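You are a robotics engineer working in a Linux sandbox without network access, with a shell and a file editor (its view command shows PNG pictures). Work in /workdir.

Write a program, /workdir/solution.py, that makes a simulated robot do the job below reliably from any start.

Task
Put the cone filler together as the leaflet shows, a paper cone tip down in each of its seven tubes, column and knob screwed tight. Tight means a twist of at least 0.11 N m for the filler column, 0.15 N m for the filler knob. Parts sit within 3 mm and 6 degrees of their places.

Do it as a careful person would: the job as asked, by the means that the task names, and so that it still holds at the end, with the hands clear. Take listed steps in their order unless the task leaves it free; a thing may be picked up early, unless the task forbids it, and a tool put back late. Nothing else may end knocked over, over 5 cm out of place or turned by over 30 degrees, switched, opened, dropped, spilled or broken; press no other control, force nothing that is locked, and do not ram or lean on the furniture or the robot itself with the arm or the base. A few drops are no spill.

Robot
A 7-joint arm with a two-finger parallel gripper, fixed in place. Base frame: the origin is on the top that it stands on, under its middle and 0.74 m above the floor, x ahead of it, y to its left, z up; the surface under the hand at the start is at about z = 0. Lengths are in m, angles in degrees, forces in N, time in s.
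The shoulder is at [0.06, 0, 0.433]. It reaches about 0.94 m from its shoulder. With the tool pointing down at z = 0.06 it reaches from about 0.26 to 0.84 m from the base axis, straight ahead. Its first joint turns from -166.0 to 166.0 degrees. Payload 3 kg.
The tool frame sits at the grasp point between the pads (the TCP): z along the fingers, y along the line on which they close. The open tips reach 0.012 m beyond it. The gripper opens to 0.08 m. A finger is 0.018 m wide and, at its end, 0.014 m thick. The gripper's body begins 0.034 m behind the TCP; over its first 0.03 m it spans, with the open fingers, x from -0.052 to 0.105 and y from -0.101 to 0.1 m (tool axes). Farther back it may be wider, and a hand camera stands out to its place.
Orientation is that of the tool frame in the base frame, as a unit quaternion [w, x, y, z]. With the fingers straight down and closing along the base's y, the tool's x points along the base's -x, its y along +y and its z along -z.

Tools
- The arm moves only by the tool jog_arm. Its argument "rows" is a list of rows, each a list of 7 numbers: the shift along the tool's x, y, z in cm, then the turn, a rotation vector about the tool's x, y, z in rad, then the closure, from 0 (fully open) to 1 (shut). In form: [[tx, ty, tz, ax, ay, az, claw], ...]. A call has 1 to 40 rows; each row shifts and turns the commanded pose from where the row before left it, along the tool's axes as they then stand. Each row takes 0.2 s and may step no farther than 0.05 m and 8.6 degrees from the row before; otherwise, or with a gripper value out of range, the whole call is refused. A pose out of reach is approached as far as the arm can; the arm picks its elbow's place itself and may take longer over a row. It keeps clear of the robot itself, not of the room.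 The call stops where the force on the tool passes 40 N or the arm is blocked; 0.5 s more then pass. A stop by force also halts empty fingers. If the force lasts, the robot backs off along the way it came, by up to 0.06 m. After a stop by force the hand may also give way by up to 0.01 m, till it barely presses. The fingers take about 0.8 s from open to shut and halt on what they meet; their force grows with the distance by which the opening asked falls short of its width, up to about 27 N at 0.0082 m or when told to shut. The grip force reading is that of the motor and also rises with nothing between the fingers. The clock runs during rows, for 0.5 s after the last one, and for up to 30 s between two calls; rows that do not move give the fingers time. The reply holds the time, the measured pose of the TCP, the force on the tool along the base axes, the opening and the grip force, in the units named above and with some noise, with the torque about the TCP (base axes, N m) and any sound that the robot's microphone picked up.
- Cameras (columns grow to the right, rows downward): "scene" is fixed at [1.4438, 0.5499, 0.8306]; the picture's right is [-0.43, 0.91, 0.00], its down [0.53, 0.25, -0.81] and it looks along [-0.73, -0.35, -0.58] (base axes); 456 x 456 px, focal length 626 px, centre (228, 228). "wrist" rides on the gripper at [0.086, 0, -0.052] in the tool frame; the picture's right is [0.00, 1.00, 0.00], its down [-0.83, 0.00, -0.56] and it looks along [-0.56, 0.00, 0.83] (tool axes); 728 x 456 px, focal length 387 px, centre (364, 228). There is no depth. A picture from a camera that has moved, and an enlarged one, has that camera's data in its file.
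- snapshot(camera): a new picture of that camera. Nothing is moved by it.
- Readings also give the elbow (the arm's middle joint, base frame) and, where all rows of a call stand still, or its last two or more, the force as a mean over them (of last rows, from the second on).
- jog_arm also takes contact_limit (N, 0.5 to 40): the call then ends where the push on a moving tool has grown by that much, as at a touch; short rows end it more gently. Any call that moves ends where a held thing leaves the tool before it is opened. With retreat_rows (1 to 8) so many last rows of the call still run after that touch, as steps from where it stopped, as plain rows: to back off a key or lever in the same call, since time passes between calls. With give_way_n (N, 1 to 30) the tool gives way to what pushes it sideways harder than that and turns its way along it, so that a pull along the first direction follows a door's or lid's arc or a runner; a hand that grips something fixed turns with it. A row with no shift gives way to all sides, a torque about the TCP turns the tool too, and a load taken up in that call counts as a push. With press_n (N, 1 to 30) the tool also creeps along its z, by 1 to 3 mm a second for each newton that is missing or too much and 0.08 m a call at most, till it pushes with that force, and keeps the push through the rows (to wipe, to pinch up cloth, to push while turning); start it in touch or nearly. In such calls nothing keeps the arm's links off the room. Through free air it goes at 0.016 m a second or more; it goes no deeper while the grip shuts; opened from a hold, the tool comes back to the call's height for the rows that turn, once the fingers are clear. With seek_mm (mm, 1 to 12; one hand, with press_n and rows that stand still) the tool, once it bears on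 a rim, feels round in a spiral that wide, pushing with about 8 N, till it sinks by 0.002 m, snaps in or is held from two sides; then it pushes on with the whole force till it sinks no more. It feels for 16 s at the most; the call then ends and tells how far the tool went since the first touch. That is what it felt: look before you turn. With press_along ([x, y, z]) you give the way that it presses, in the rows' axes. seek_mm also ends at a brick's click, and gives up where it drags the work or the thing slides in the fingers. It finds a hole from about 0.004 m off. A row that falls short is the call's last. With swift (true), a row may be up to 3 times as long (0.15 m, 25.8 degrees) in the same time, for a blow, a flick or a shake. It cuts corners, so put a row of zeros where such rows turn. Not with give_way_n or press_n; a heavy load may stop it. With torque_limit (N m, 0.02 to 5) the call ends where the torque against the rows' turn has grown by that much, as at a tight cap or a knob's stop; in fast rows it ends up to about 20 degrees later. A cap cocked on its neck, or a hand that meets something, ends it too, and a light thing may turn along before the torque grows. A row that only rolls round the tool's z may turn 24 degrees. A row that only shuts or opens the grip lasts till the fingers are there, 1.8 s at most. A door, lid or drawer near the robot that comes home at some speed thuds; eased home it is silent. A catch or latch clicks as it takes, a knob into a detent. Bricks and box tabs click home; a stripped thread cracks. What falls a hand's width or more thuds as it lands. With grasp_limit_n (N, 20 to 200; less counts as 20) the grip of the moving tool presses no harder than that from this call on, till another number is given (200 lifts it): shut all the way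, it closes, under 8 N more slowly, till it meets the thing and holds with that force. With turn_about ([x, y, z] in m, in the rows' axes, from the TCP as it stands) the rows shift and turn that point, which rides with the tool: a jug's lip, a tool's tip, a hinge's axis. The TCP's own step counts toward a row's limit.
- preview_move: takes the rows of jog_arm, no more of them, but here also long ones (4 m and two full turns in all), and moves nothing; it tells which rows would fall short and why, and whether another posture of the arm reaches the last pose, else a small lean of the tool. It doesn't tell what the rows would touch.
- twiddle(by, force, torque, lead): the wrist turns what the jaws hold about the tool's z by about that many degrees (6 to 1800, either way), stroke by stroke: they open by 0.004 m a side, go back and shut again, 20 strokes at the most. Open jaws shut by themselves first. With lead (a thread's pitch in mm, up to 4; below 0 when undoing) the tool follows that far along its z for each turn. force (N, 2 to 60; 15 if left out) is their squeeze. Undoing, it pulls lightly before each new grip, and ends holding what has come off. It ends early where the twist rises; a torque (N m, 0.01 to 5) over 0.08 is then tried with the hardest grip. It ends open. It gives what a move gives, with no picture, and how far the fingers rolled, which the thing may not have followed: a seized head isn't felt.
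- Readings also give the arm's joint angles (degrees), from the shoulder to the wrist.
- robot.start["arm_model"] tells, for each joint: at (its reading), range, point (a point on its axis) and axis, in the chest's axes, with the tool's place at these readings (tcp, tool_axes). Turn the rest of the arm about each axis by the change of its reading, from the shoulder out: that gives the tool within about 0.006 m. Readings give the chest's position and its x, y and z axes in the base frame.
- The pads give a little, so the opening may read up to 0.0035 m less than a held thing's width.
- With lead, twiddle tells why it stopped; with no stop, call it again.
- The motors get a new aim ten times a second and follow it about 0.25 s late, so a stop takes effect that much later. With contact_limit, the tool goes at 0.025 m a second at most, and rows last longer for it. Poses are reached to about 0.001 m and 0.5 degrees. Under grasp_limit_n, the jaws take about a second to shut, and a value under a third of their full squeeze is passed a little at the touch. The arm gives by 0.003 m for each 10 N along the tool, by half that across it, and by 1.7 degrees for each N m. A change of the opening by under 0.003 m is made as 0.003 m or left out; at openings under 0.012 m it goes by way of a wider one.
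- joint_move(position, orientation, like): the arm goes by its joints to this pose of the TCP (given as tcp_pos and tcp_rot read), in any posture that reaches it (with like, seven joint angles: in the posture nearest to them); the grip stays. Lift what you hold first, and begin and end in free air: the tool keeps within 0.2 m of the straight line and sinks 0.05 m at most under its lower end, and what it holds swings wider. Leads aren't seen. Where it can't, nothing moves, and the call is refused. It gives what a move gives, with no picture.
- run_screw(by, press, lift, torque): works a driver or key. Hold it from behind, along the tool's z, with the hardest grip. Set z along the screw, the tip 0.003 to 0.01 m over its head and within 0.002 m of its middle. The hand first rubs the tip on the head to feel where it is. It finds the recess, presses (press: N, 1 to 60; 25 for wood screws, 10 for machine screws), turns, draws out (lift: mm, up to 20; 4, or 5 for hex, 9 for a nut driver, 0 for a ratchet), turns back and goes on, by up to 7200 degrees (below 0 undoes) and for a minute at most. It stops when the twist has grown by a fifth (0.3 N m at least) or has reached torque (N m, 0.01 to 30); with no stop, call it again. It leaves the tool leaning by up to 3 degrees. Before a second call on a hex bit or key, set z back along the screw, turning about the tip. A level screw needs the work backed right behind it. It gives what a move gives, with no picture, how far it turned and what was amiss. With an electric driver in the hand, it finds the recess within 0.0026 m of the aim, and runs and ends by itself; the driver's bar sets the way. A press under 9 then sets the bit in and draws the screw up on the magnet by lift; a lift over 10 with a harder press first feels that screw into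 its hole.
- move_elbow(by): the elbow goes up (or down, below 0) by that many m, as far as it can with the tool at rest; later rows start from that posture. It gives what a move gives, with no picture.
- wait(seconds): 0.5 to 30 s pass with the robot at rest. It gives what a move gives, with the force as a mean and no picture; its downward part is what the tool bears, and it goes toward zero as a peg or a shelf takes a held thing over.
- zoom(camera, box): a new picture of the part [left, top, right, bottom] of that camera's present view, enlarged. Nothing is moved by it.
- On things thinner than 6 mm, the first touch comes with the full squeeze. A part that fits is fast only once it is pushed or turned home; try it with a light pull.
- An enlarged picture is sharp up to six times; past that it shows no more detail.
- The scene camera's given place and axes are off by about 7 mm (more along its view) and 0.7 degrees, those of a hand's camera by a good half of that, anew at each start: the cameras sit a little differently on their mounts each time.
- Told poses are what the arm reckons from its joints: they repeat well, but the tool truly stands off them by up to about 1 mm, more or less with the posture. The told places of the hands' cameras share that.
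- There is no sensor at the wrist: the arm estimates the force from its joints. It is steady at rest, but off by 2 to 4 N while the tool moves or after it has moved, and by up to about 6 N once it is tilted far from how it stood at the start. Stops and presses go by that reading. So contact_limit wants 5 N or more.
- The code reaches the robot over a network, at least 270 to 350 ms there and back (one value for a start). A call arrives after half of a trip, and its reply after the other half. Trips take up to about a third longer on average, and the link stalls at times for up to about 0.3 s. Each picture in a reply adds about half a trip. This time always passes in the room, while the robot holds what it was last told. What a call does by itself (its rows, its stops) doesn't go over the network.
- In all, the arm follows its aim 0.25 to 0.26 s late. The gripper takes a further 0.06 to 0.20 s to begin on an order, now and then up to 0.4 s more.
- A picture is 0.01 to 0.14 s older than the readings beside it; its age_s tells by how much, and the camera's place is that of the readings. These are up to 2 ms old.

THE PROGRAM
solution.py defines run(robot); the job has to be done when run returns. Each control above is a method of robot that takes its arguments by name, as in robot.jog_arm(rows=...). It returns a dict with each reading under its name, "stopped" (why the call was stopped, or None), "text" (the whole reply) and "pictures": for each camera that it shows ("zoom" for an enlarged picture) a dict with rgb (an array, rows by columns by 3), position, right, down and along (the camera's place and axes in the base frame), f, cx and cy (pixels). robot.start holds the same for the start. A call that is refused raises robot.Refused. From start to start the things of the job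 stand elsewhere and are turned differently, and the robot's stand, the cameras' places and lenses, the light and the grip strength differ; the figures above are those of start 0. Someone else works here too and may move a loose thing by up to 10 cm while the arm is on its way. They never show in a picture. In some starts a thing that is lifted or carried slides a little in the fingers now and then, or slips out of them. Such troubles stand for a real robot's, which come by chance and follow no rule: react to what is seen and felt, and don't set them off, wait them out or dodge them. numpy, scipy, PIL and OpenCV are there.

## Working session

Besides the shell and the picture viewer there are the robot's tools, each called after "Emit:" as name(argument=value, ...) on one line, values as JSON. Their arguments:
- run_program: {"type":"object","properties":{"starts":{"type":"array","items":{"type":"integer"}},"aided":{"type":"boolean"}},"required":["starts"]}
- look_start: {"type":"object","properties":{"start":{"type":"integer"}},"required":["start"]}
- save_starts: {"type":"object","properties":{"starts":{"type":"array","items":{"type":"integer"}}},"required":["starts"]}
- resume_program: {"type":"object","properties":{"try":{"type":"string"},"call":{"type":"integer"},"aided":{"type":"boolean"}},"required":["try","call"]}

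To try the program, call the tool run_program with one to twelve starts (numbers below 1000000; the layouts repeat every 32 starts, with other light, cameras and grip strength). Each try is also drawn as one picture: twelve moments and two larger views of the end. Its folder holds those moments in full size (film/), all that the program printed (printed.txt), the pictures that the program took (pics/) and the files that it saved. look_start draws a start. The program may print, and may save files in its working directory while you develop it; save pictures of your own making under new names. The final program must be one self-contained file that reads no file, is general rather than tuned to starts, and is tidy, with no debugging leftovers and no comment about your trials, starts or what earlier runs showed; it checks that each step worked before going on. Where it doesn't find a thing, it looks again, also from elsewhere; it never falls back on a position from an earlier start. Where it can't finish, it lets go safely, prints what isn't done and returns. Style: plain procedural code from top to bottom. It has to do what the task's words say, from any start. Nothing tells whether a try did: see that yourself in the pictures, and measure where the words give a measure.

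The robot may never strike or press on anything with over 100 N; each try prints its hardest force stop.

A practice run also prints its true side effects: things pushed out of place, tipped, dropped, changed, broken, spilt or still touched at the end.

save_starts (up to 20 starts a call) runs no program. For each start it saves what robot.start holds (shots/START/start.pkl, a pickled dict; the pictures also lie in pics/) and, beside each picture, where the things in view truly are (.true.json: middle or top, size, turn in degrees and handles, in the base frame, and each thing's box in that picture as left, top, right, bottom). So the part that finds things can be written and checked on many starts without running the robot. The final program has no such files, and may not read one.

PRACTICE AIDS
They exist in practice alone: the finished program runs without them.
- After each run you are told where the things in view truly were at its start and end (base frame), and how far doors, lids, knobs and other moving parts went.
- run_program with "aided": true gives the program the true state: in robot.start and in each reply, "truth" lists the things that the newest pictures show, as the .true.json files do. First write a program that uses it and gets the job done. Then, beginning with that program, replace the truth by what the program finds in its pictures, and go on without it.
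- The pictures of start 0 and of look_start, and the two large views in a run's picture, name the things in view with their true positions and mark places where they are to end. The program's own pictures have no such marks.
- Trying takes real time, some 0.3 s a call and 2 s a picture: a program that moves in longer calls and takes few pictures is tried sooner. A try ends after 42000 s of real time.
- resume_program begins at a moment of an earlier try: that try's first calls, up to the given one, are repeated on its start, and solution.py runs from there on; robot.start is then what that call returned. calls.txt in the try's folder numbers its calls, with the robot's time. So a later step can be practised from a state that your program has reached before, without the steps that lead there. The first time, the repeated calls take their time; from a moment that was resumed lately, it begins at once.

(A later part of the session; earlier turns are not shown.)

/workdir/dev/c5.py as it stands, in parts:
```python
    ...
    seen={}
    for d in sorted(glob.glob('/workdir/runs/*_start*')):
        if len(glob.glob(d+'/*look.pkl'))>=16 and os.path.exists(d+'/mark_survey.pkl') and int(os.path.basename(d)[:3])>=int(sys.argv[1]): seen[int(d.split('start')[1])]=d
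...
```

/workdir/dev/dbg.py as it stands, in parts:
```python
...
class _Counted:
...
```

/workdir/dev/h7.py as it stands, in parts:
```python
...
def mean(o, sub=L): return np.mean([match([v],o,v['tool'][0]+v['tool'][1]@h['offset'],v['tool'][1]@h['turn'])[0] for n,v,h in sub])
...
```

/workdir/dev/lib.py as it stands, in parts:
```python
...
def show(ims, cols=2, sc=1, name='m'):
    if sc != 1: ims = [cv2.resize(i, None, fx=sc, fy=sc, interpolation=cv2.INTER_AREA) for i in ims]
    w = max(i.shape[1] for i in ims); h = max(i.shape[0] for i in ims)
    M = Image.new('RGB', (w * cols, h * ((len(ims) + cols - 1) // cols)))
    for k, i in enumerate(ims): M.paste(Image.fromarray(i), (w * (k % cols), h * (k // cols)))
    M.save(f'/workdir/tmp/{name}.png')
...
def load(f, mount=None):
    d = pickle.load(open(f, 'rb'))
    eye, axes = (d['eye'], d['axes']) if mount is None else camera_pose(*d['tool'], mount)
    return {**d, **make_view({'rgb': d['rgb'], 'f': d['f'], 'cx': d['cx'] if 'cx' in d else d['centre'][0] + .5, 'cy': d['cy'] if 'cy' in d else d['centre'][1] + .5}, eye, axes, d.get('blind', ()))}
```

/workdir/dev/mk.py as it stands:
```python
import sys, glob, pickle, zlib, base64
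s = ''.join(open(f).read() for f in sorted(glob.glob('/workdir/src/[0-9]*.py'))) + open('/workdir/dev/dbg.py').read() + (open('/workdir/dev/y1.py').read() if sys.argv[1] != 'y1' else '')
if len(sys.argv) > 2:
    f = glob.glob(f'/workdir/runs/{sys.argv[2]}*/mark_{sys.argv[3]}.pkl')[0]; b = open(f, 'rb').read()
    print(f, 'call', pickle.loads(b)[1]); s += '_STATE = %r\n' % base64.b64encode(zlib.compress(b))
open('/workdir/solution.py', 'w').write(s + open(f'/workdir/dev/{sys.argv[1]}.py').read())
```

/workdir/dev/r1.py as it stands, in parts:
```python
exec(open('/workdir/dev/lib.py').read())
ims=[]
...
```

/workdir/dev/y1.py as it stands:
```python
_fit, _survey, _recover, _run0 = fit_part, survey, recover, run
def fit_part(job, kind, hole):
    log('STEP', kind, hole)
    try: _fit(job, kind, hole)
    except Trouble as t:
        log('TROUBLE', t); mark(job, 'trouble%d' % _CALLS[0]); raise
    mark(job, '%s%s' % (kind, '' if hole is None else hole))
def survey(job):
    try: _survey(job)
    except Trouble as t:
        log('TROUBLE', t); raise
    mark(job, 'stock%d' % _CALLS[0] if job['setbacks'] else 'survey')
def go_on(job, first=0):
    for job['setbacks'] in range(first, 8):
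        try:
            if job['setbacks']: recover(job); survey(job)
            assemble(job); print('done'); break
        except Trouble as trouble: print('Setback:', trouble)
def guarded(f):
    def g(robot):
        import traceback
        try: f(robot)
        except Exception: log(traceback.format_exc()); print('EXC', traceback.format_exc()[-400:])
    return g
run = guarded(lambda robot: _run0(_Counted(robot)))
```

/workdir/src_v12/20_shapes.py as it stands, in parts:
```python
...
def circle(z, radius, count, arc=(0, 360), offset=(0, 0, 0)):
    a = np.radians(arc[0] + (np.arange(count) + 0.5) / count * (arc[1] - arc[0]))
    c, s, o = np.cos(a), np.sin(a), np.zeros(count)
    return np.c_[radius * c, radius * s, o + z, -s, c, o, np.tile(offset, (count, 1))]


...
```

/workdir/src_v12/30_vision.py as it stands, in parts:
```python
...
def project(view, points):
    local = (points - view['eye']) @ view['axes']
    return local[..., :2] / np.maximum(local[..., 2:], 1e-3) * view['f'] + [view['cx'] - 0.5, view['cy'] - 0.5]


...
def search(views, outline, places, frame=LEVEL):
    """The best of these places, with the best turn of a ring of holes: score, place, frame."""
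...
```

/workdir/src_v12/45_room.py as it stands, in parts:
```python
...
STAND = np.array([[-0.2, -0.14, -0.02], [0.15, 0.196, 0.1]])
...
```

View /workdir/tmp/m.png

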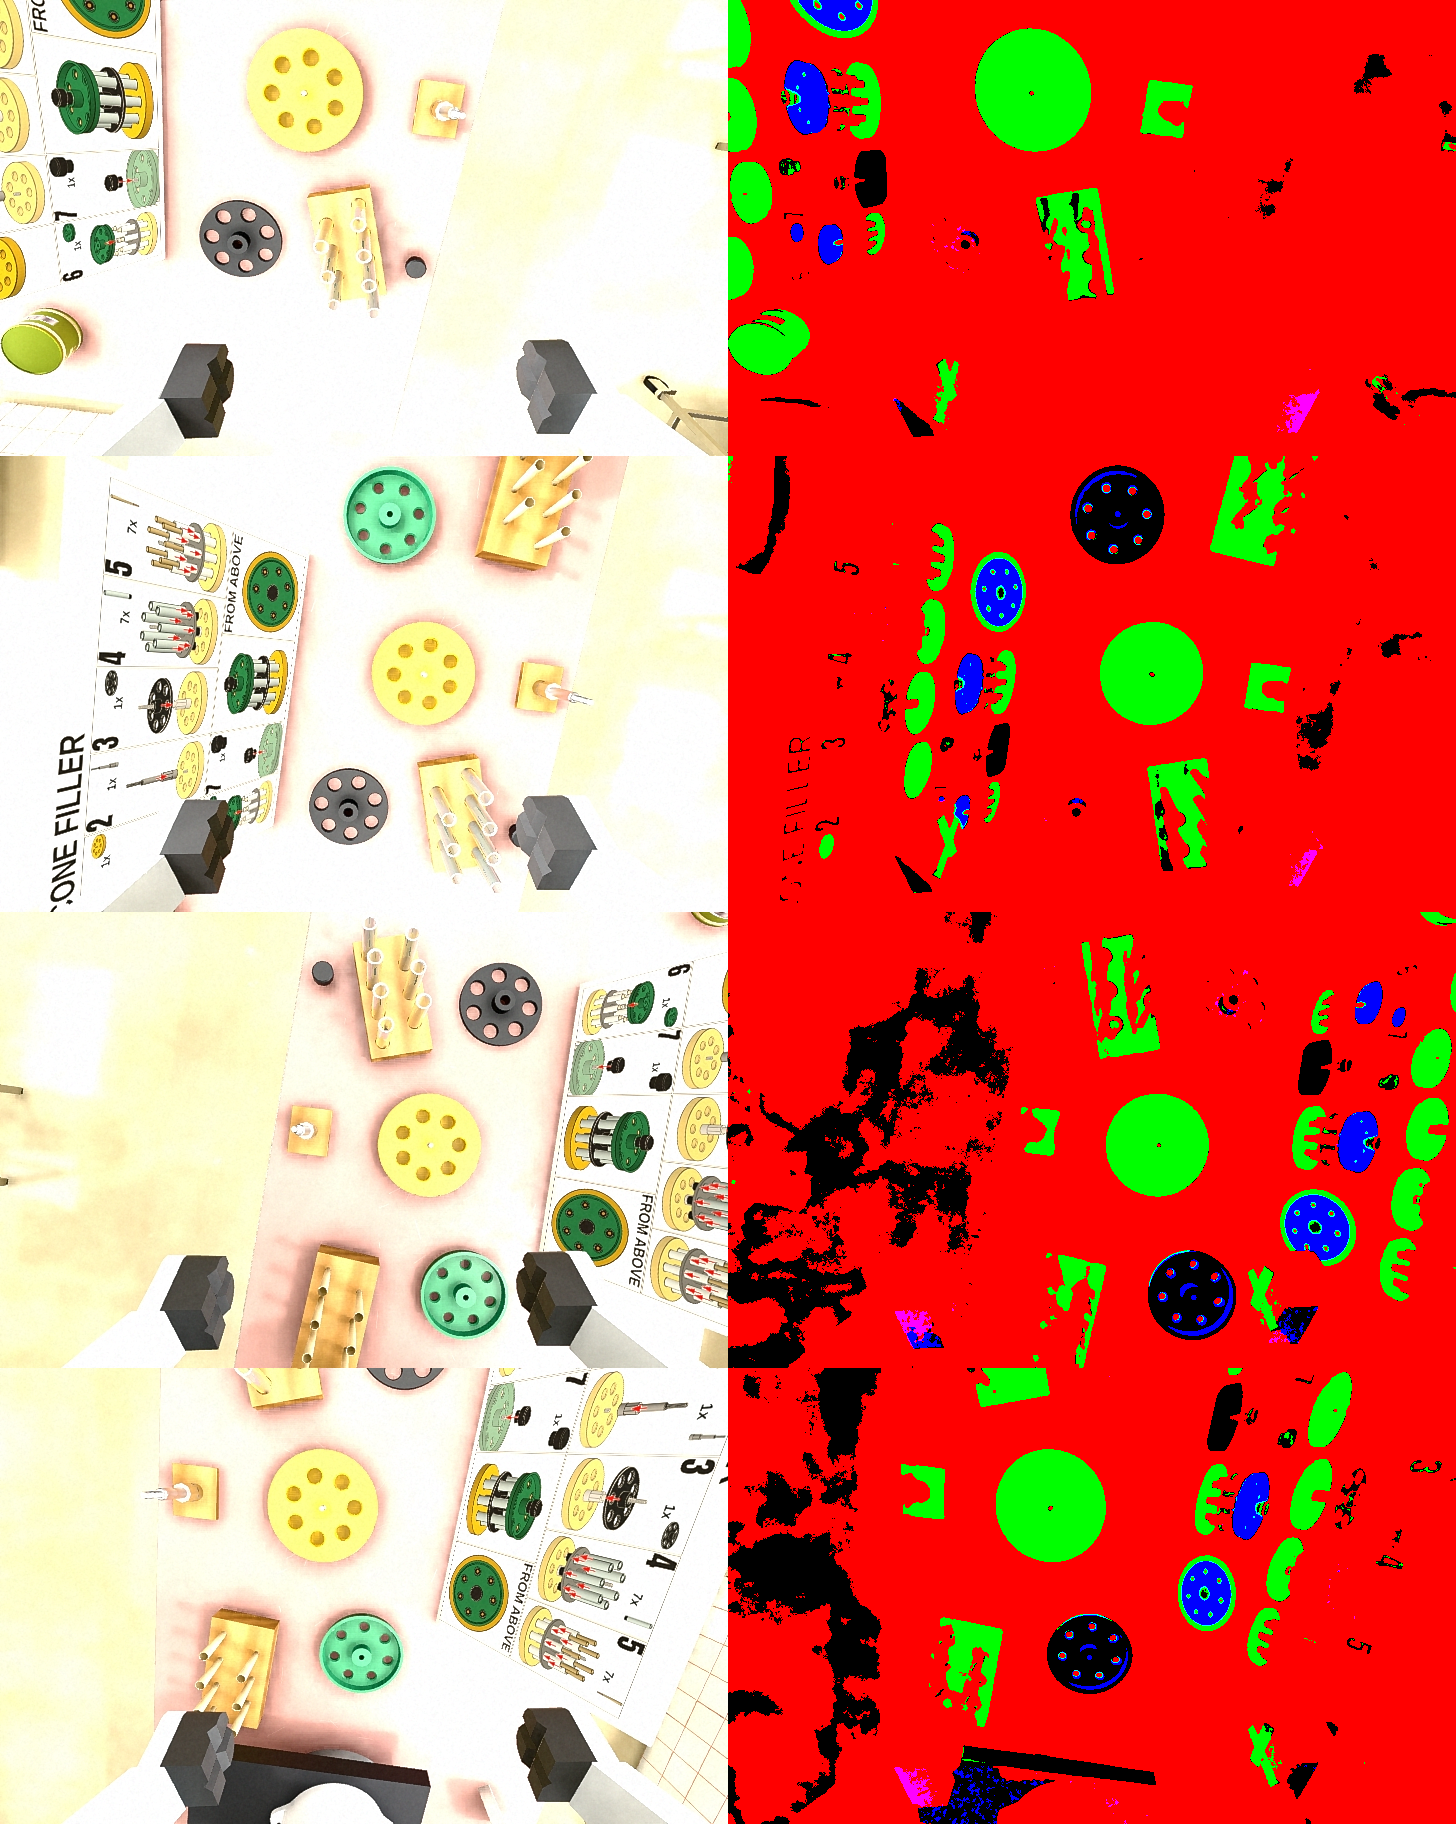

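```bash
cd /workdir; export OMP_NUM_THREADS=1 OPENBLAS_NUM_THREADS=1; ls shots | tr '\n' ' '; cat > dev/r2.py <<'E'
exec(open('/workdir/dev/lib.py').read())
import re,os
seen={}
for d in sorted(glob.glob('/workdir/runs/*_start*')):
    s=int(re.search(r'start(\d+)',d).group(1))
    f=d+'/pics/000_wrist.png'
    if os.path.exists(f) and s not in seen and os.path.exists(d+'/pics/002_scene.png'): seen[s]=f
for d in glob.glob('/workdir/shots/*'):
    s=int(d.split('/')[-1]); seen.setdefault(s,d+'/pics/000_wrist.png')
rows=[]
for s,f in seen.items():
    rgb=np.array(Image.open(f).convert('RGB')); sc=np.array(Image.open(f.replace('wrist','scene')).convert('RGB'))
    rows.append(((rgb[...,0]>250).mean(),(rgb.min(2)>245).mean(),s,np.median(rgb.reshape(-1,3),0),(sc[...,0]>250).mean(),np.median(sc.reshape(-1,3),0)))
rows.sort(key=lambda r:-r[3].sum())
print(len(rows))
for r in rows[:14]+rows[-6:]: print('%.2f %.2f'%r[:2],r[2],r[3],'%.2f'%r[4],r[5])
E
python3 dev/r2.py
```

```text
0 1 10 100 101 102 103 104 105 106 107 108 109 11 110 111 12 128 129 13 130 131 132 133 134 135 136 137 138 139 14 140 141 142 143 15 160 161 162 163 164 165 166 167 168 169 170 171 172 173 174 175 2 3 32 33 34 35 36 37 38 39 4 40 41 42 43 44 45 46 47 5 6 64 65 66 67 68 69 7 70 71 72 73 74 75 76 77 78 79 8 9 96 97 98 99 120
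0.80 0.45 31 [254. 254. 239.] 0.02 [189. 168. 141.]
0.40 0.05 49 [241. 218. 180.] 0.02 [189. 173. 147.]
0.06 0.00 128 [220. 197. 171.] 0.01 [192. 175. 149.]
0.04 0.00 132 [219. 186. 168.] 0.01 [213. 188. 168.]
0.00 0.00 164 [206. 190. 173.] 0.23 [223. 202. 176.]
0.00 0.00 174 [183. 196. 188.] 0.00 [166. 151. 129.]
0.06 0.03 27 [216. 187. 162.] 0.18 [207. 186. 162.]
0.09 0.03 104 [211. 172. 153.] 0.01 [178. 165. 133.]
0.00 0.00 113 [195. 170. 151.] 0.06 [194. 167. 149.]
0.04 0.00 79 [197. 171. 144.] 0.00 [156. 143. 118.]
0.04 0.01 81 [185. 170. 154.] 0.00 [156. 139. 115.]
0.06 0.01 171 [198. 164. 145.] 0.00 [168. 150. 131.]
0.06 0.01 36 [193. 165. 141.] 0.01 [172. 147. 123.]
0.00 0.00 5 [180. 163. 150.] 0.00 [161. 147. 131.]
0.00 0.00 38 [128. 113.  93.] 0.00 [120. 114.  98.]
0.00 0.00 108 [132. 113.  84.] 0.02 [147. 128.  99.]
0.00 0.00 6 [126. 105.  88.] 0.00 [150. 128. 101.]
0.00 0.00 16 [142. 104.  71.] 0.00 [140. 123.  90.]
0.00 0.00 44 [122. 106.  81.] 0.00 [150. 127. 106.]
0.00 0.00 22 [108. 103.  83.] 0.00 [141. 134. 117.]
```

```bash
cd /workdir; export OMP_NUM_THREADS=1 OPENBLAS_NUM_THREADS=1; ls runs/073_start26/pics | grep png | sed -n 20,30p | tr '\n' ' '; cat > dev/r3.py <<'E'
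exec(open('/workdir/dev/lib.py').read())
d=sys.argv[1]
ims=[np.array(Image.open(glob.glob(f'/workdir/runs/{d}*/pics/{int(n):03d}_*.png')[0]).convert('RGB')) for n in sys.argv[4:]]
show(ims,int(sys.argv[2]),float(sys.argv[3]))
E
python3 dev/r3.py 073_start26 2 1 133 135 137 140 142 149 162 165
```

```text
070_zoom.png 072_zoom.png 081_wrist.png 084_wrist.png 114_zoom.png 115_wrist.png 122_zoom.png 124_zoom.png 133_wrist.png 135_wrist.png 137_wrist.png 
```

View /workdir/tmp/m.png

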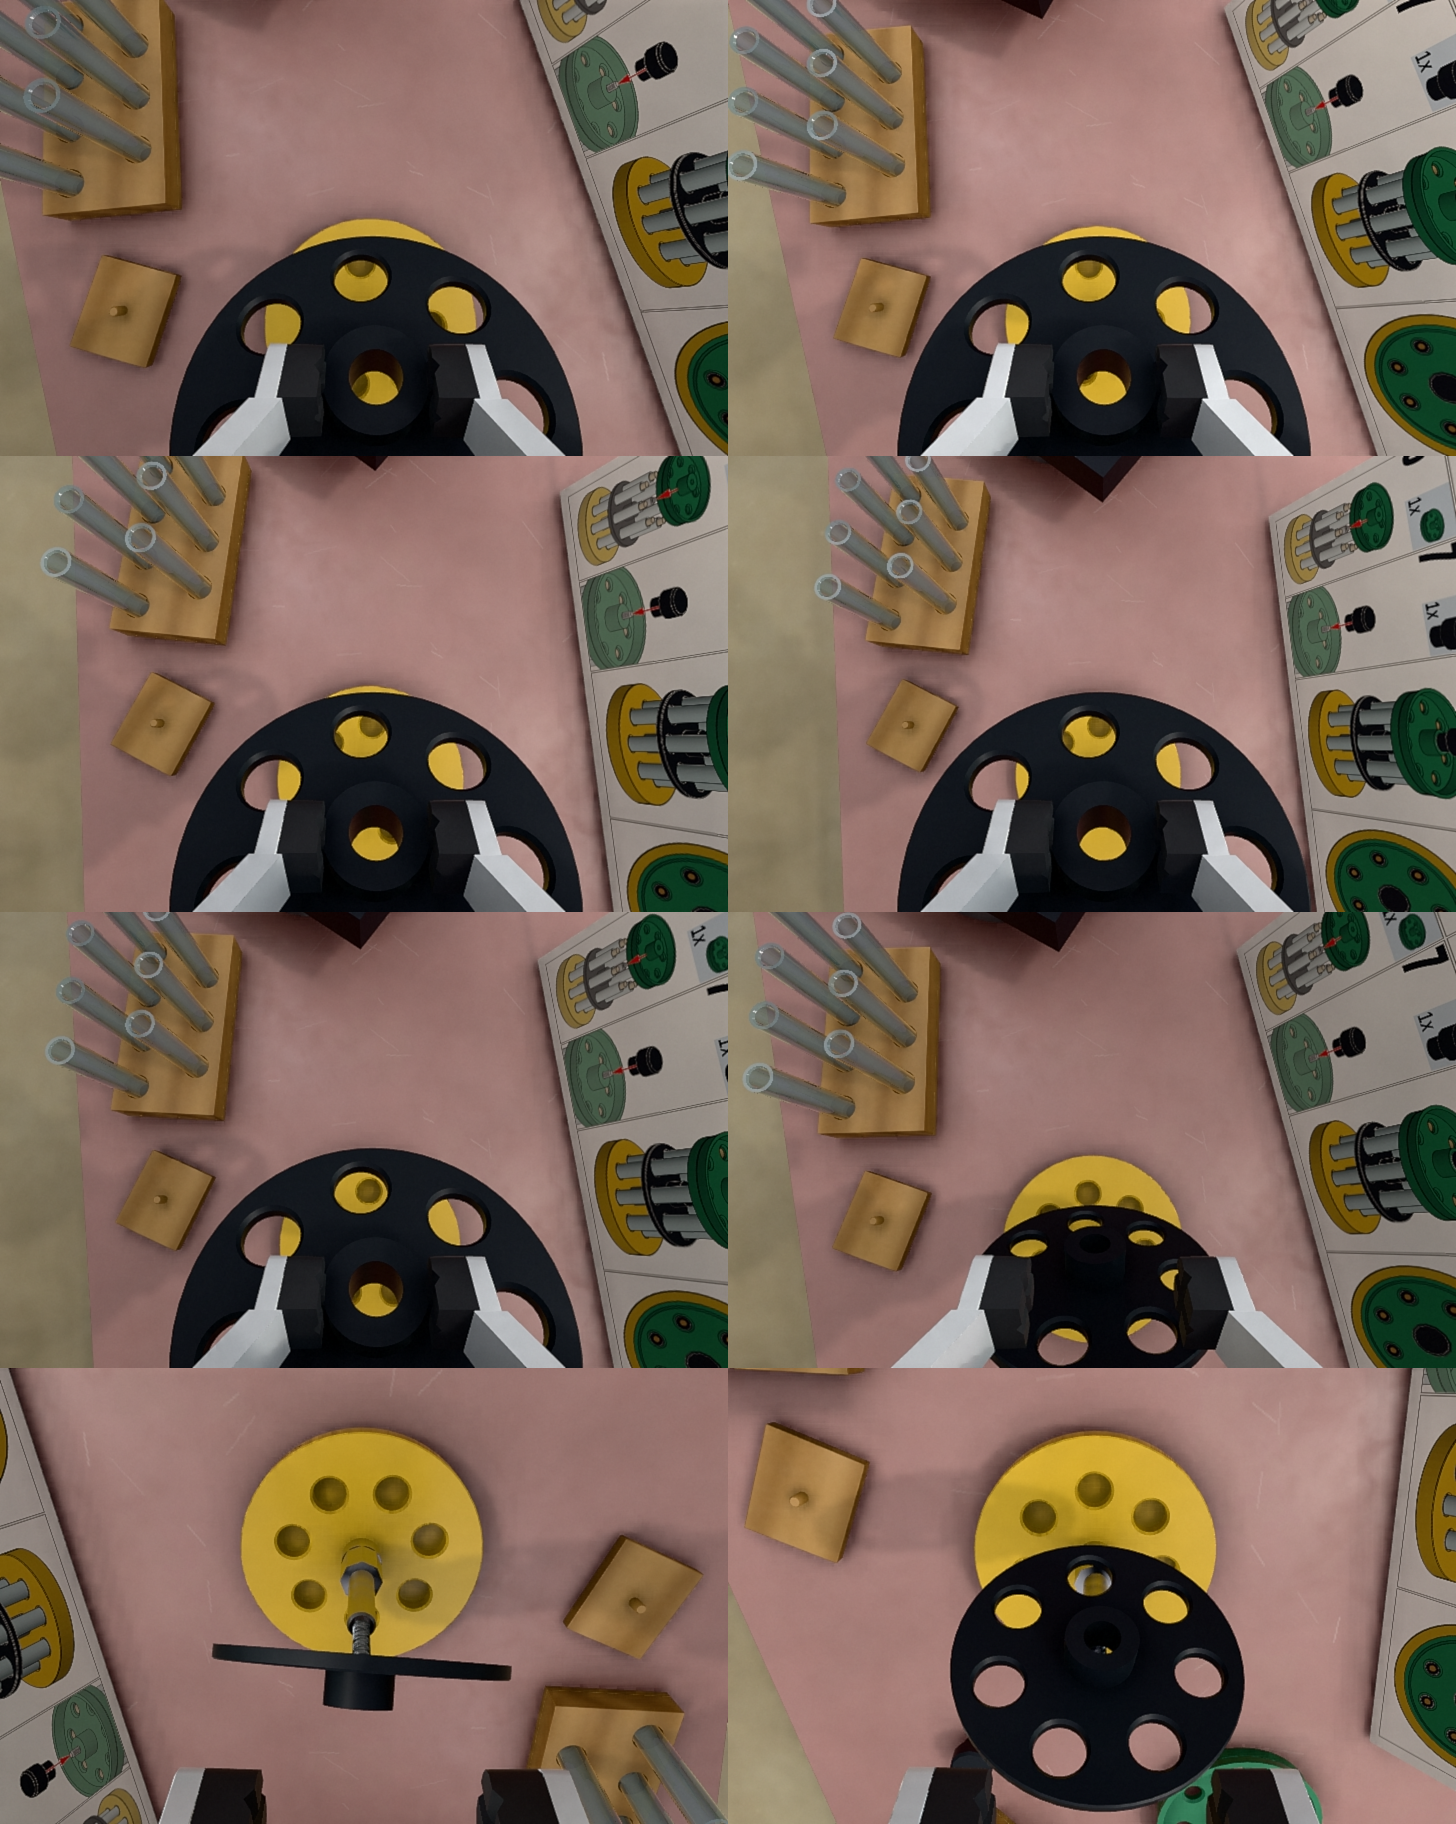

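```bash
cd /workdir; cat dev/x22.py; cat > dev/x23.py <<'E'
_fit2 = fit_part
class _Stop(Exception): pass
def fit_part(job, kind, hole):
    try: _fit2(job, kind, hole)
    finally:
        if kind == 'disc': raise _Stop()
def run(robot):
    try: _run0(_Counted(robot))
    except _Stop: print('stopped')
E
python3 dev/mk.py x23
```

```text
_fit2 = fit_part
def fit_part(job, kind, hole):
    if kind != 'column': raise SystemExit
    _fit2(job, kind, hole)
@guarded
def run(robot):
    job = restore(robot)
    take_readings(job, job['robot'].wait(seconds=0.5))
    try:
        for job['setbacks'] in range(1, 5):
            try: recover(job); survey(job); assemble(job)
            except Trouble as trouble: print('Setback:', trouble)
    except SystemExit: print('column done', job['tight'])
    withdraw(job)
```

Emit:
run_program(starts=[26], aided=true)

```text
start 26: the program ran to its end; ended at 310 s after 130 calls; force stops 0; side effects: none; picture: runs/074_start26/film.png
truly, at the start (base frame, m): filler base middle [0.289, -0.315, 0.017], turned 88.0 degrees; guide disc middle [0.192, -0.129, 0.011], turned 40.0 degrees; cone tube middle [-0.022, -0.219, 0.059], turned -57.0 degrees; paper cone middle [0.361, -0.617, 0.061], turned -15.0 degrees; cone tube middle [0.001, -0.255, 0.059], turned -57.0 degrees; paper cone middle [0.401, -0.627, 0.061], turned -15.0 degrees; cone tube middle [0.024, -0.29, 0.059], turned -57.0 degrees; paper cone middle [0.442, -0.638, 0.061], turned -15.0 degrees; cone tube middle [0.046, -0.326, 0.059], turned -57.0 degrees; paper cone middle [0.482, -0.648, 0.061], turned -15.0 degrees; cone tube middle [0.032, -0.21, 0.059], turned -57.0 degrees; paper cone middle [0.394, -0.574, 0.061], turned -15.0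 degrees; cone tube middle [0.055, -0.245, 0.059], turned -57.0 degrees; paper cone middle [0.434, -0.584, 0.061], turned -15.0 degrees; cone tube middle [0.077, -0.281, 0.059], turned -57.0 degrees; paper cone middle [0.475, -0.595, 0.061], turned -15.0 degrees
truly, at the end (base frame, m): filler base middle [0.289, -0.315, 0.017], turned 88.0 degrees; guide disc middle [0.29, -0.315, 0.073], turned -15.0 degrees; cone tube middle [-0.022, -0.219, 0.059], turned -57.0 degrees; paper cone middle [0.361, -0.617, 0.061], turned -15.0 degrees; cone tube middle [0.001, -0.255, 0.059], turned -57.0 degrees; paper cone middle [0.401, -0.627, 0.061], turned -15.0 degrees; cone tube middle [0.024, -0.29, 0.059], turned -57.0 degrees; paper cone middle [0.442, -0.638, 0.061], turned -15.0 degrees; cone tube middle [0.046, -0.326, 0.059], turned -57.0 degrees; paper cone middle [0.482, -0.648, 0.061], turned -15.0 degrees; cone tube middle [0.032, -0.21, 0.059], turned -57.0 degrees; paper cone middle [0.394, -0.574, 0.061], turned -15.0 degrees; cone tube middle [0.055, -0.245, 0.059], turned -57.0 degrees; paper cone middle [0.434, -0.584, 0.061], turned -15.0 degrees; cone tube middle [0.077, -0.281, 0.059], turned -57.0 degrees; paper cone middle [0.475, -0.595, 0.061], turned -15.0 degrees
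stopped
```

```bash
cd /workdir; sed -n '/STEP disc/,$p' runs/074_start26/log.txt | cut -c1-230; cat runs/073_start26/pics/133_wrist.json
```

```text
STEP disc None
grips [(16.9, [-9.0, 42.0]), (19.3, [3.0, 42.0]), (23.5, [-21.0, 42.0])]
cheapest [(16.9, [0.19, -0.13, 0.02, -8.78, 42.0]), (19.3, [0.19, -0.13, 0.02, 3.22, 42.0])]
  #86 jog_ t254 [288.9, -314.5, 169.6, 41.7, 0.1] q [-60, 9, 6, 157, -4, 13, -92] F [-0.5, -0.3, -0.2] M [0.27, -0.13, 0.19] w 0.0451 0.1  
way 28.2 0.2 19.3
  #87 join t256 [272.8, -284.5, 199.7, 33.2, 7.0] q [-36, -1, -19, 163, -22, 19, -66] F [-2.3, -1.5, 0.6] M [0.23, -0.19, 0.37] w 0.0451 0.0  
  #88 join t259 [191.1, -130.3, 200.0, -8.6, 41.8] q [-16, -6, -17, 168, -20, 58, -6] F [0.0, -0.9, 1.1] M [0.19, -0.08, 0.04] w 0.0451 0.1  
  #89 join t261 [191.5, -130.4, 122.7, -8.7, 41.8] q [-16, 15, -16, 165, -18, 41, -6] F [0.5, 1.2, 1.7] M [-0.12, -0.07, 0.18] w 0.0451 0.1  
  #90 join t262 [190.8, -130.5, 92.9, -8.7, 41.9] q [-16, 23, -15, 163, -17, 35, -6] F [-0.5, -0.1, 2.7] M [-0.08, -0.18, -0.09] w 0.0451 0.0  
  look 22
sight disc 0.93 [-0.1, 1.0, 0.0] [191.3, -129.4, 0.0]
  #92 jog_ t264 [191.3, -129.4, 50.3, -8.7, 42.1] q [-17, 33, -13, 159, -16, 29, -5] F [-1.9, 0.9, 1.7] M [0.11, -0.19, -0.09] w 0.0451 0.0  
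  look 23
sight disc 0.79 [0.2, -0.1, 0.0] [191.5, -129.5, 0.0]
  #94 jog_ t266 [191.2, -129.0, 23.2, -8.6, 42.0] q [-18, 40, -12, 156, -15, 25, -5] F [-1.9, 0.8, 3.1] M [-0.11, -0.47, 0.16] w 0.0451 0.0  
  #95 jog_ t269 [191.3, -129.1, 23.3, -8.6, 42.0] q [-18, 40, -12, 156, -15, 25, -5] F [-2.0, 0.7, 3.0] M [-0.11, -0.47, 0.14] w 0.0289 36.1  
  #96 jog_ t270 [190.9, -129.0, 58.5, -8.6, 42.0] q [-17, 32, -13, 160, -16, 30, -6] F [-1.5, 0.8, 0.0] M [-0.06, -0.2, 0.04] w 0.0289 36.2  
ends [(0.3, [297.0, 42.0]), (1.1, [-12.0, 42.0]), (1.9, [246.0, 42.0])]
way 160.9 0.208 0.0
  #97 join t272 [191.0, -129.1, 88.1, -8.8, 41.9] q [-27, 23, -7, 162, -24, 36, -1] F [-0.6, 1.1, -0.4] M [-0.08, -0.22, 0.09] w 0.0289 36.0  
  #98 join t274 [191.4, -128.4, 116.5, -9.1, 41.1] q [-46, 16, 9, 164, -30, 42, 3] F [1.6, 4.7, -11.7] M [0.09, -0.66, 0.19] w 0.0286 36.6  
  #99 join t275 [192.0, -129.6, 149.2, -8.8, 41.9] q [-54, 8, 19, 166, -26, 49, 0] F [1.6, -0.3, 0.4] M [-0.04, 0.09, 0.12] w 0.0286 36.4  
  #100 join t276 [207.7, -160.6, 208.0, -17.9, 42.4] q [-55, -2, 18, 162, -14, 62, -8] F [-1.0, 1.3, -0.7] M [0.04, -0.17, 0.13] w 0.0286 36.0  
  #101 join t278 [288.7, -315.2, 198.3, -63.0, 42.2] q [-65, 22, 9, 128, 2, 73, 6] F [-0.3, 3.5, 1.0] M [-0.26, 0.05, 0.31] w 0.0286 35.8  
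  look 24
  true guide disc [-6.2, -0.1, 2.5] tilt 30 OFF
  #103 jog_ t281 [288.8, -314.6, 238.6, -62.8, 42.0] q [-65, 16, 9, 128, 3, 78, 6] F [0.3, 2.5, -1.4] M [-0.09, 0.0, 0.32] w 0.0286 36.0  
  look 25
  true guide disc [-6.1, -0.1, 3.0] tilt 30 OFF
held disc 2 score 0.33 moved [-31.2, 0.6, 21.0] turned [ 29.6  -0.6 -33.3] offset [-46.9, 0.6, 38.2] SLID
filler seen 0.0 0.0
ends [(0.2, [-56.0, 42.0]), (1.3, [-5.0, 42.0]), (1.6, [252.0, 42.0])]
way 1.7 0.245 23.0
  #105 join t285 [283.4, -307.1, 235.0, -56.1, 42.2] q [-64, 16, 9, 129, -1, 77, 3] F [1.1, 2.2, 1.2] M [-0.11, 0.14, 0.28] w 0.0286 36.1  
  look 26
  true guide disc [24.9, -0.2, -17.6] tilt 30 OFF
  #107 jog_ t288 [283.6, -307.5, 274.9, -56.1, 42.4] q [-64, 12, 9, 128, 0, 83, 2] F [0.3, 1.8, -1.2] M [-0.13, 0.06, 0.07] w 0.0286 35.4  
  look 27
  true guide disc [24.7, -0.8, -18.0] tilt 30 OFF
held disc 2 score 0.40 moved [-5.1, 0.4, 4.0] turned [ 1.1 -0.6 -1.6] offset [-52.0, 1.0, 42.2] SLID
filler seen 0.0 0.0
ends [(0.2, [-58.0, 43.0]), (1.2, [-7.0, 43.0]), (1.6, [250.0, 43.0])]
way 1.1 0.275 23.0
  #109 join t292 [283.7, -306.6, 241.4, -58.0, 42.8] q [-59, 15, 4, 129, 1, 79, 2] F [-1.3, 2.1, 0.0] M [-0.22, -0.13, 0.06] w 0.0286 35.8  
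  look 28
  true guide disc [30.0, -1.1, -22.5] tilt 29 OFF
held disc 1 score 0.36 moved [-0.7, 0.1, -0.9] turned [ 34.2  -1.3 -36.3] offset [-52.7, 1.1, 41.2] 
filler seen 0.0 0.0
  #111 jog_ t295 [283.1, -307.2, 226.2, -56.5, 43.6] q [-58, 18, 4, 128, 0, 78, 3] F [-0.3, 2.7, 1.2] M [-0.36, 0.05, 0.04] w 0.0286 35.9  
  #112 jog_ t296 [283.6, -307.3, 221.4, -56.5, 43.6] q [-58, 18, 4, 128, 0, 77, 3] F [0.9, 2.3, 1.9] M [-0.26, 0.04, 0.14] w 0.0286 36.1  
  #113 jog_ t298 [282.9, -306.5, 207.9, -56.5, 43.6] q [-58, 20, 4, 128, 0, 75, 3] F [1.0, 2.9, 1.0] M [-0.22, -0.02, 0.28] w 0.0286 36.1  
lowered [-0.3, 0.4, -0.3]
  #114 jog_ t300 [282.6, -306.3, 175.7, -56.5, 43.6] q [-58, 24, 3, 128, 0, 72, 3] F [0.1, 0.8, 0.9] M [-0.06, -0.03, 0.17] w 0.0286 36.3 NOT stopped in row 10: the force on the tool changed by as much as was asked; the commanded 
  #115 jog_ t301 [282.9, -307.2, 177.7, -56.5, 43.6] q [-58, 24, 3, 128, 0, 72, 3] F [0.6, 1.6, 0.8] M [-0.15, 0.01, 0.1] w 0.0286 35.6  
  #116 jog_ t303 [283.1, -306.4, 175.2, -56.5, 43.6] q [-58, 24, 3, 128, 0, 72, 3] F [0.0, 0.4, 2.4] M [-0.22, -0.09, 0.09] w 0.0286 35.9 NOT stopped in row 3: the force on the tool changed by as much as was asked; the commanded p
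lowered [0.2, 0.1, 6.0]
  TEXT jog_arm mean force: [1.04, -0.53, 7.55] | joints allow a turn about the tool's z of: [160.0, -250.0] | the tool went since the first touch: [0.0042, -0.0051, -0.0115] | stopped in row 3: it sank and bears again, or is held 
  #117 jog_ t307 [287.0, -311.9, 163.5, -56.4, 42.9] q [-57, 26, 3, 127, 0, 70, 3] F [-0.2, 1.8, 3.8] M [-0.2, -0.29, 0.09] w 0.0286 36.0 NOT stopped in row 3: it sank and bears again, or is held from two sides; the commanded pose
FELT [4.5, -6.1, -5.6]
  #118 jog_ t308 [287.0, -311.9, 163.4, -56.4, 42.9] q [-57, 26, 3, 127, 0, 70, 3] F [-0.7, 2.1, 3.7] M [-0.23, -0.28, 0.1] w 0.0405 0.0  
  #119 jog_ t310 [287.1, -312.1, 233.9, -56.5, 42.8] q [-57, 17, 2, 127, 0, 78, 2] F [0.2, 1.3, 0.8] M [-0.15, -0.06, 0.23] w 0.0405 0.1  
  look 29
SEATED disc 0.87 [0.7, 0.1, 1.9] -0.6
MARK disc 120 cpu 32
{"position": [0.2756, -0.2894, 0.2948], "right": [0.8925, 0.4512, 0.0011], "down": [0.4474, -0.8844, -0.1324], "along": [-0.0587, 0.1186, -0.9912], "f": 386.7, "cx": 364.0, "cy": 228.0, "age_s": 0.075}
```

```bash
cd /workdir; export OMP_NUM_THREADS=1 OPENBLAS_NUM_THREADS=1; ls runs/074_start26/pics | grep png | tr '\n' ' '; cat > dev/r4.py <<'E'
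exec(open('/workdir/dev/lib.py').read())
fs=sorted(glob.glob('/workdir/runs/074_start26/*_look.pkl'))
ims=[]
box=np.array([[x,y,z] for x in STAND[:,0] for y in STAND[:,1] for z in (0,0.1)])
for k in (2,3,22,23):
    v=load(fs[k]); im=v['rgb'].copy()
    for a,b in itertools.combinations(box,2):
        if (a!=b).sum()==1:
            pts=np.linspace(a,b,60); ok=((pts-v['eye'])@v['axes'])[:,2]>0.02
            for u in project(v,pts[ok]):
                if abs(u).max()<3000: cv2.circle(im,(int(u[0]),int(u[1])),1,(0,255,255),-1)
    ims.append(im)
sc=np.array(Image.open('/workdir/runs/074_start26/pics/000_scene.png').convert('RGB'))
ims.append(sc)
show(ims,2,1)
E
python3 dev/r4.py
```

```text
000_scene.png 000_wrist.png 002_scene.png 004_wrist.png 007_wrist.png 021_wrist.png 031_wrist.png 035_zoom.png 037_zoom.png 040_zoom.png 043_zoom.png 047_zoom.png 050_zoom.png 052_zoom.png 055_zoom.png 058_zoom.png 061_zoom.png 064_zoom.png 066_zoom.png 070_zoom.png 072_zoom.png 081_wrist.png 084_wrist.png 114_zoom.png 115_wrist.png 122_zoom.png 124_zoom.png 134_wrist.png 136_wrist.png 139_wrist.png 141_wrist.png 143_wrist.png 154_zoom.png 
```

View /workdir/tmp/m.png

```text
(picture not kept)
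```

```bash
cd /workdir; export OMP_NUM_THREADS=1 OPENBLAS_NUM_THREADS=1; cp -r src src_v12b 2>/dev/null; for k in disc dish knob column tube cone; do echo -n "$k: "; cat runs/0[4-7]*/log.txt | grep "^held $k " | awk '{print $5}' | sort -n | awk '{a[NR]=$1} END {print NR, a[1],a[2],a[3],a[4],a[5],a[6],a[8],a[12], "p5",a[int(NR*.05)+1], "med",a[int(NR/2)]}'; done
cat > dev/r5.py <<'E'
exec(open('/workdir/dev/lib.py').read())
import re,os
def cast(rgb):
    smooth = cv2.GaussianBlur(rgb, (0, 0), 1).astype(np.float32) + 4
    some = smooth[::4, ::4].reshape(-1, 3)
    tints = some / some[:, 1:2]
    pink = tints[:, 0] * tints[:, 2] * (tints[:, 0] < 1.7) * (some[:, 0] > 0.4 * np.percentile(some[:, 0], 70))
    sel=pink > np.percentile(pink, 90) - 0.05
    return np.median(tints[sel], 0), np.median(some[sel],0)-4
seen={}
for d in sorted(glob.glob('/workdir/runs/0[3-7]*_start*')):
    s=int(re.search(r'start(\d+)',d).group(1))
    fs=sorted(glob.glob(d+'/pics/0[0-3]*_wrist.png'))
    if len(fs)>=5 and os.path.exists(d+'/pics/002_scene.png'): seen[s]=fs[1:5]+[d+'/pics/002_scene.png']
rows=[]
for s,fs in seen.items():
    c=[cast(np.array(Image.open(f).convert('RGB'))) for f in fs]
    rows.append((np.mean([x[0][0] for x in c[:4]]),s,c))
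rows.sort(key=lambda r:r[0])
print(len(rows))
for _,s,c in rows[:9]+rows[-4:]: print(s,[(round(float(t[0]),2),round(float(t[2]),2),int(m[0])) for t,m in c])
print('brightest'); rows.sort(key=lambda r:-np.mean([x[1][0] for x in r[2][:4]]))
for _,s,c in rows[:8]: print(s,[(round(float(t[0]),2),round(float(t[2]),2),int(m[0])) for t,m in c])
rows=[]
for d in glob.glob('/workdir/shots/*'):
    t,m=cast(np.array(Image.open(d+'/pics/000_scene.png').convert('RGB'))); rows.append((round(float(t[0]),2),round(float(t[2]),2),int(m[0]),d.split('/')[-1]))
print('scene',sorted(rows)[:6],sorted(rows)[-3:],sorted(rows,key=lambda r:-r[2])[:6])
E
python3 dev/r5.py
```

```text
disc: 82 0.33 0.36 0.40 0.59 0.59 0.60 0.63 0.66 p5 0.59 med 0.73
dish: 71 0.42 0.48 0.65 0.66 0.66 0.68 0.68 0.70 p5 0.66 med 0.75
knob: 93 0.21 0.25 0.25 0.25 0.27 0.27 0.29 0.31 p5 0.27 med 0.63
column: 182 0.34 0.35 0.36 0.38 0.43 0.44 0.53 0.54 p5 0.54 med 0.62
tube: 990 0.24 0.34 0.41 0.42 0.42 0.42 0.43 0.44 p5 0.49 med 0.64
cone: 468 0.31 0.32 0.32 0.33 0.35 0.35 0.36 0.38 p5 0.44 med 0.61
84
31 [(1.0, 1.0, 254), (1.0, 1.0, 254), (1.0, 0.98, 254), (1.0, 0.99, 254), (1.28, 0.92, 198)]
46 [(1.11, 1.02, 195), (1.11, 1.02, 182), (1.11, 1.02, 180), (1.12, 1.01, 189), (1.27, 0.93, 219)]
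1 [(1.17, 0.98, 168), (1.18, 0.98, 148), (1.17, 0.98, 159), (1.19, 0.98, 148), (1.3, 0.91, 229)]
32 [(1.18, 0.99, 170), (1.18, 0.98, 164), (1.18, 0.98, 173), (1.19, 0.98, 162), (1.25, 0.97, 192)]
174 [(1.19, 0.96, 141), (1.19, 0.96, 145), (1.19, 0.96, 158), (1.2, 0.95, 132), (1.29, 0.96, 175)]
5 [(1.2, 0.98, 179), (1.21, 0.98, 187), (1.2, 0.98, 185), (1.21, 0.98, 184), (1.25, 0.97, 171)]
53 [(1.21, 0.96, 171), (1.23, 0.95, 151), (1.22, 0.95, 159), (1.23, 0.95, 142), (1.2, 0.98, 160)]
128 [(1.22, 0.96, 209), (1.22, 0.96, 229), (1.22, 0.96, 219), (1.22, 0.96, 222), (1.25, 0.94, 229)]
37 [(1.22, 0.96, 184), (1.23, 0.96, 182), (1.22, 0.96, 179), (1.23, 0.96, 174), (1.27, 0.93, 193)]
47 [(1.38, 0.88, 180), (1.38, 0.87, 176), (1.37, 0.88, 179), (1.38, 0.88, 191), (1.26, 0.92, 201)]
2 [(1.37, 0.84, 196), (1.38, 0.84, 180), (1.37, 0.84, 177), (1.39, 0.83, 161), (1.27, 0.88, 170)]
48 [(1.4, 0.87, 184), (1.41, 0.87, 145), (1.41, 0.87, 159), (1.42, 0.86, 146), (1.29, 0.95, 157)]
16 [(1.53, 0.8, 170), (1.54, 0.79, 161), (1.55, 0.79, 152), (1.55, 0.79, 158), (1.27, 0.89, 184)]
brightest
31 [(1.0, 1.0, 254), (1.0, 1.0, 254), (1.0, 0.98, 254), (1.0, 0.99, 254), (1.28, 0.92, 198)]
49 [(1.19, 0.93, 254), (1.26, 0.93, 251), (1.25, 0.93, 250), (1.26, 0.93, 247), (1.24, 0.95, 227)]
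104 [(1.24, 0.95, 243), (1.26, 0.94, 226), (1.25, 0.95, 245), (1.26, 0.94, 223), (1.23, 0.91, 222)]
132 [(1.24, 0.95, 222), (1.25, 0.95, 240), (1.24, 0.95, 233), (1.24, 0.95, 235), (1.24, 0.95, 236)]
164 [(1.24, 0.95, 228), (1.24, 0.95, 239), (1.24, 0.96, 214), (1.24, 0.95, 228), (1.23, 0.95, 252)]
128 [(1.22, 0.96, 209), (1.22, 0.96, 229), (1.22, 0.96, 219), (1.22, 0.96, 222), (1.25, 0.94, 229)]
27 [(1.26, 0.94, 226), (1.28, 0.93, 223), (1.27, 0.94, 211), (1.28, 0.94, 204), (1.27, 0.97, 223)]
143 [(1.25, 0.95, 203), (1.25, 0.95, 201), (1.25, 0.95, 202), (1.25, 0.95, 193), (1.27, 0.93, 184)]
scene [(1.16, 0.98, 201, '170'), (1.17, 0.96, 203, '64'), (1.17, 1.01, 190, '39'), (1.2, 0.95, 171, '75'), (1.2, 0.95, 181, '175'), (1.2, 1.01, 159, '169')] [(1.37, 0.91, 192, '110'), (1.42, 0.89, 198, '13'), (1.43, 0.92, 162, '139')] [(1.23, 0.95, 252, '164'), (1.24, 0.93, 245, '103'), (1.24, 0.95, 236, '132'), (1.24, 0.93, 232, '97'), (1.25, 0.94, 229, '128'), (1.3, 0.91, 229, '1')]
```

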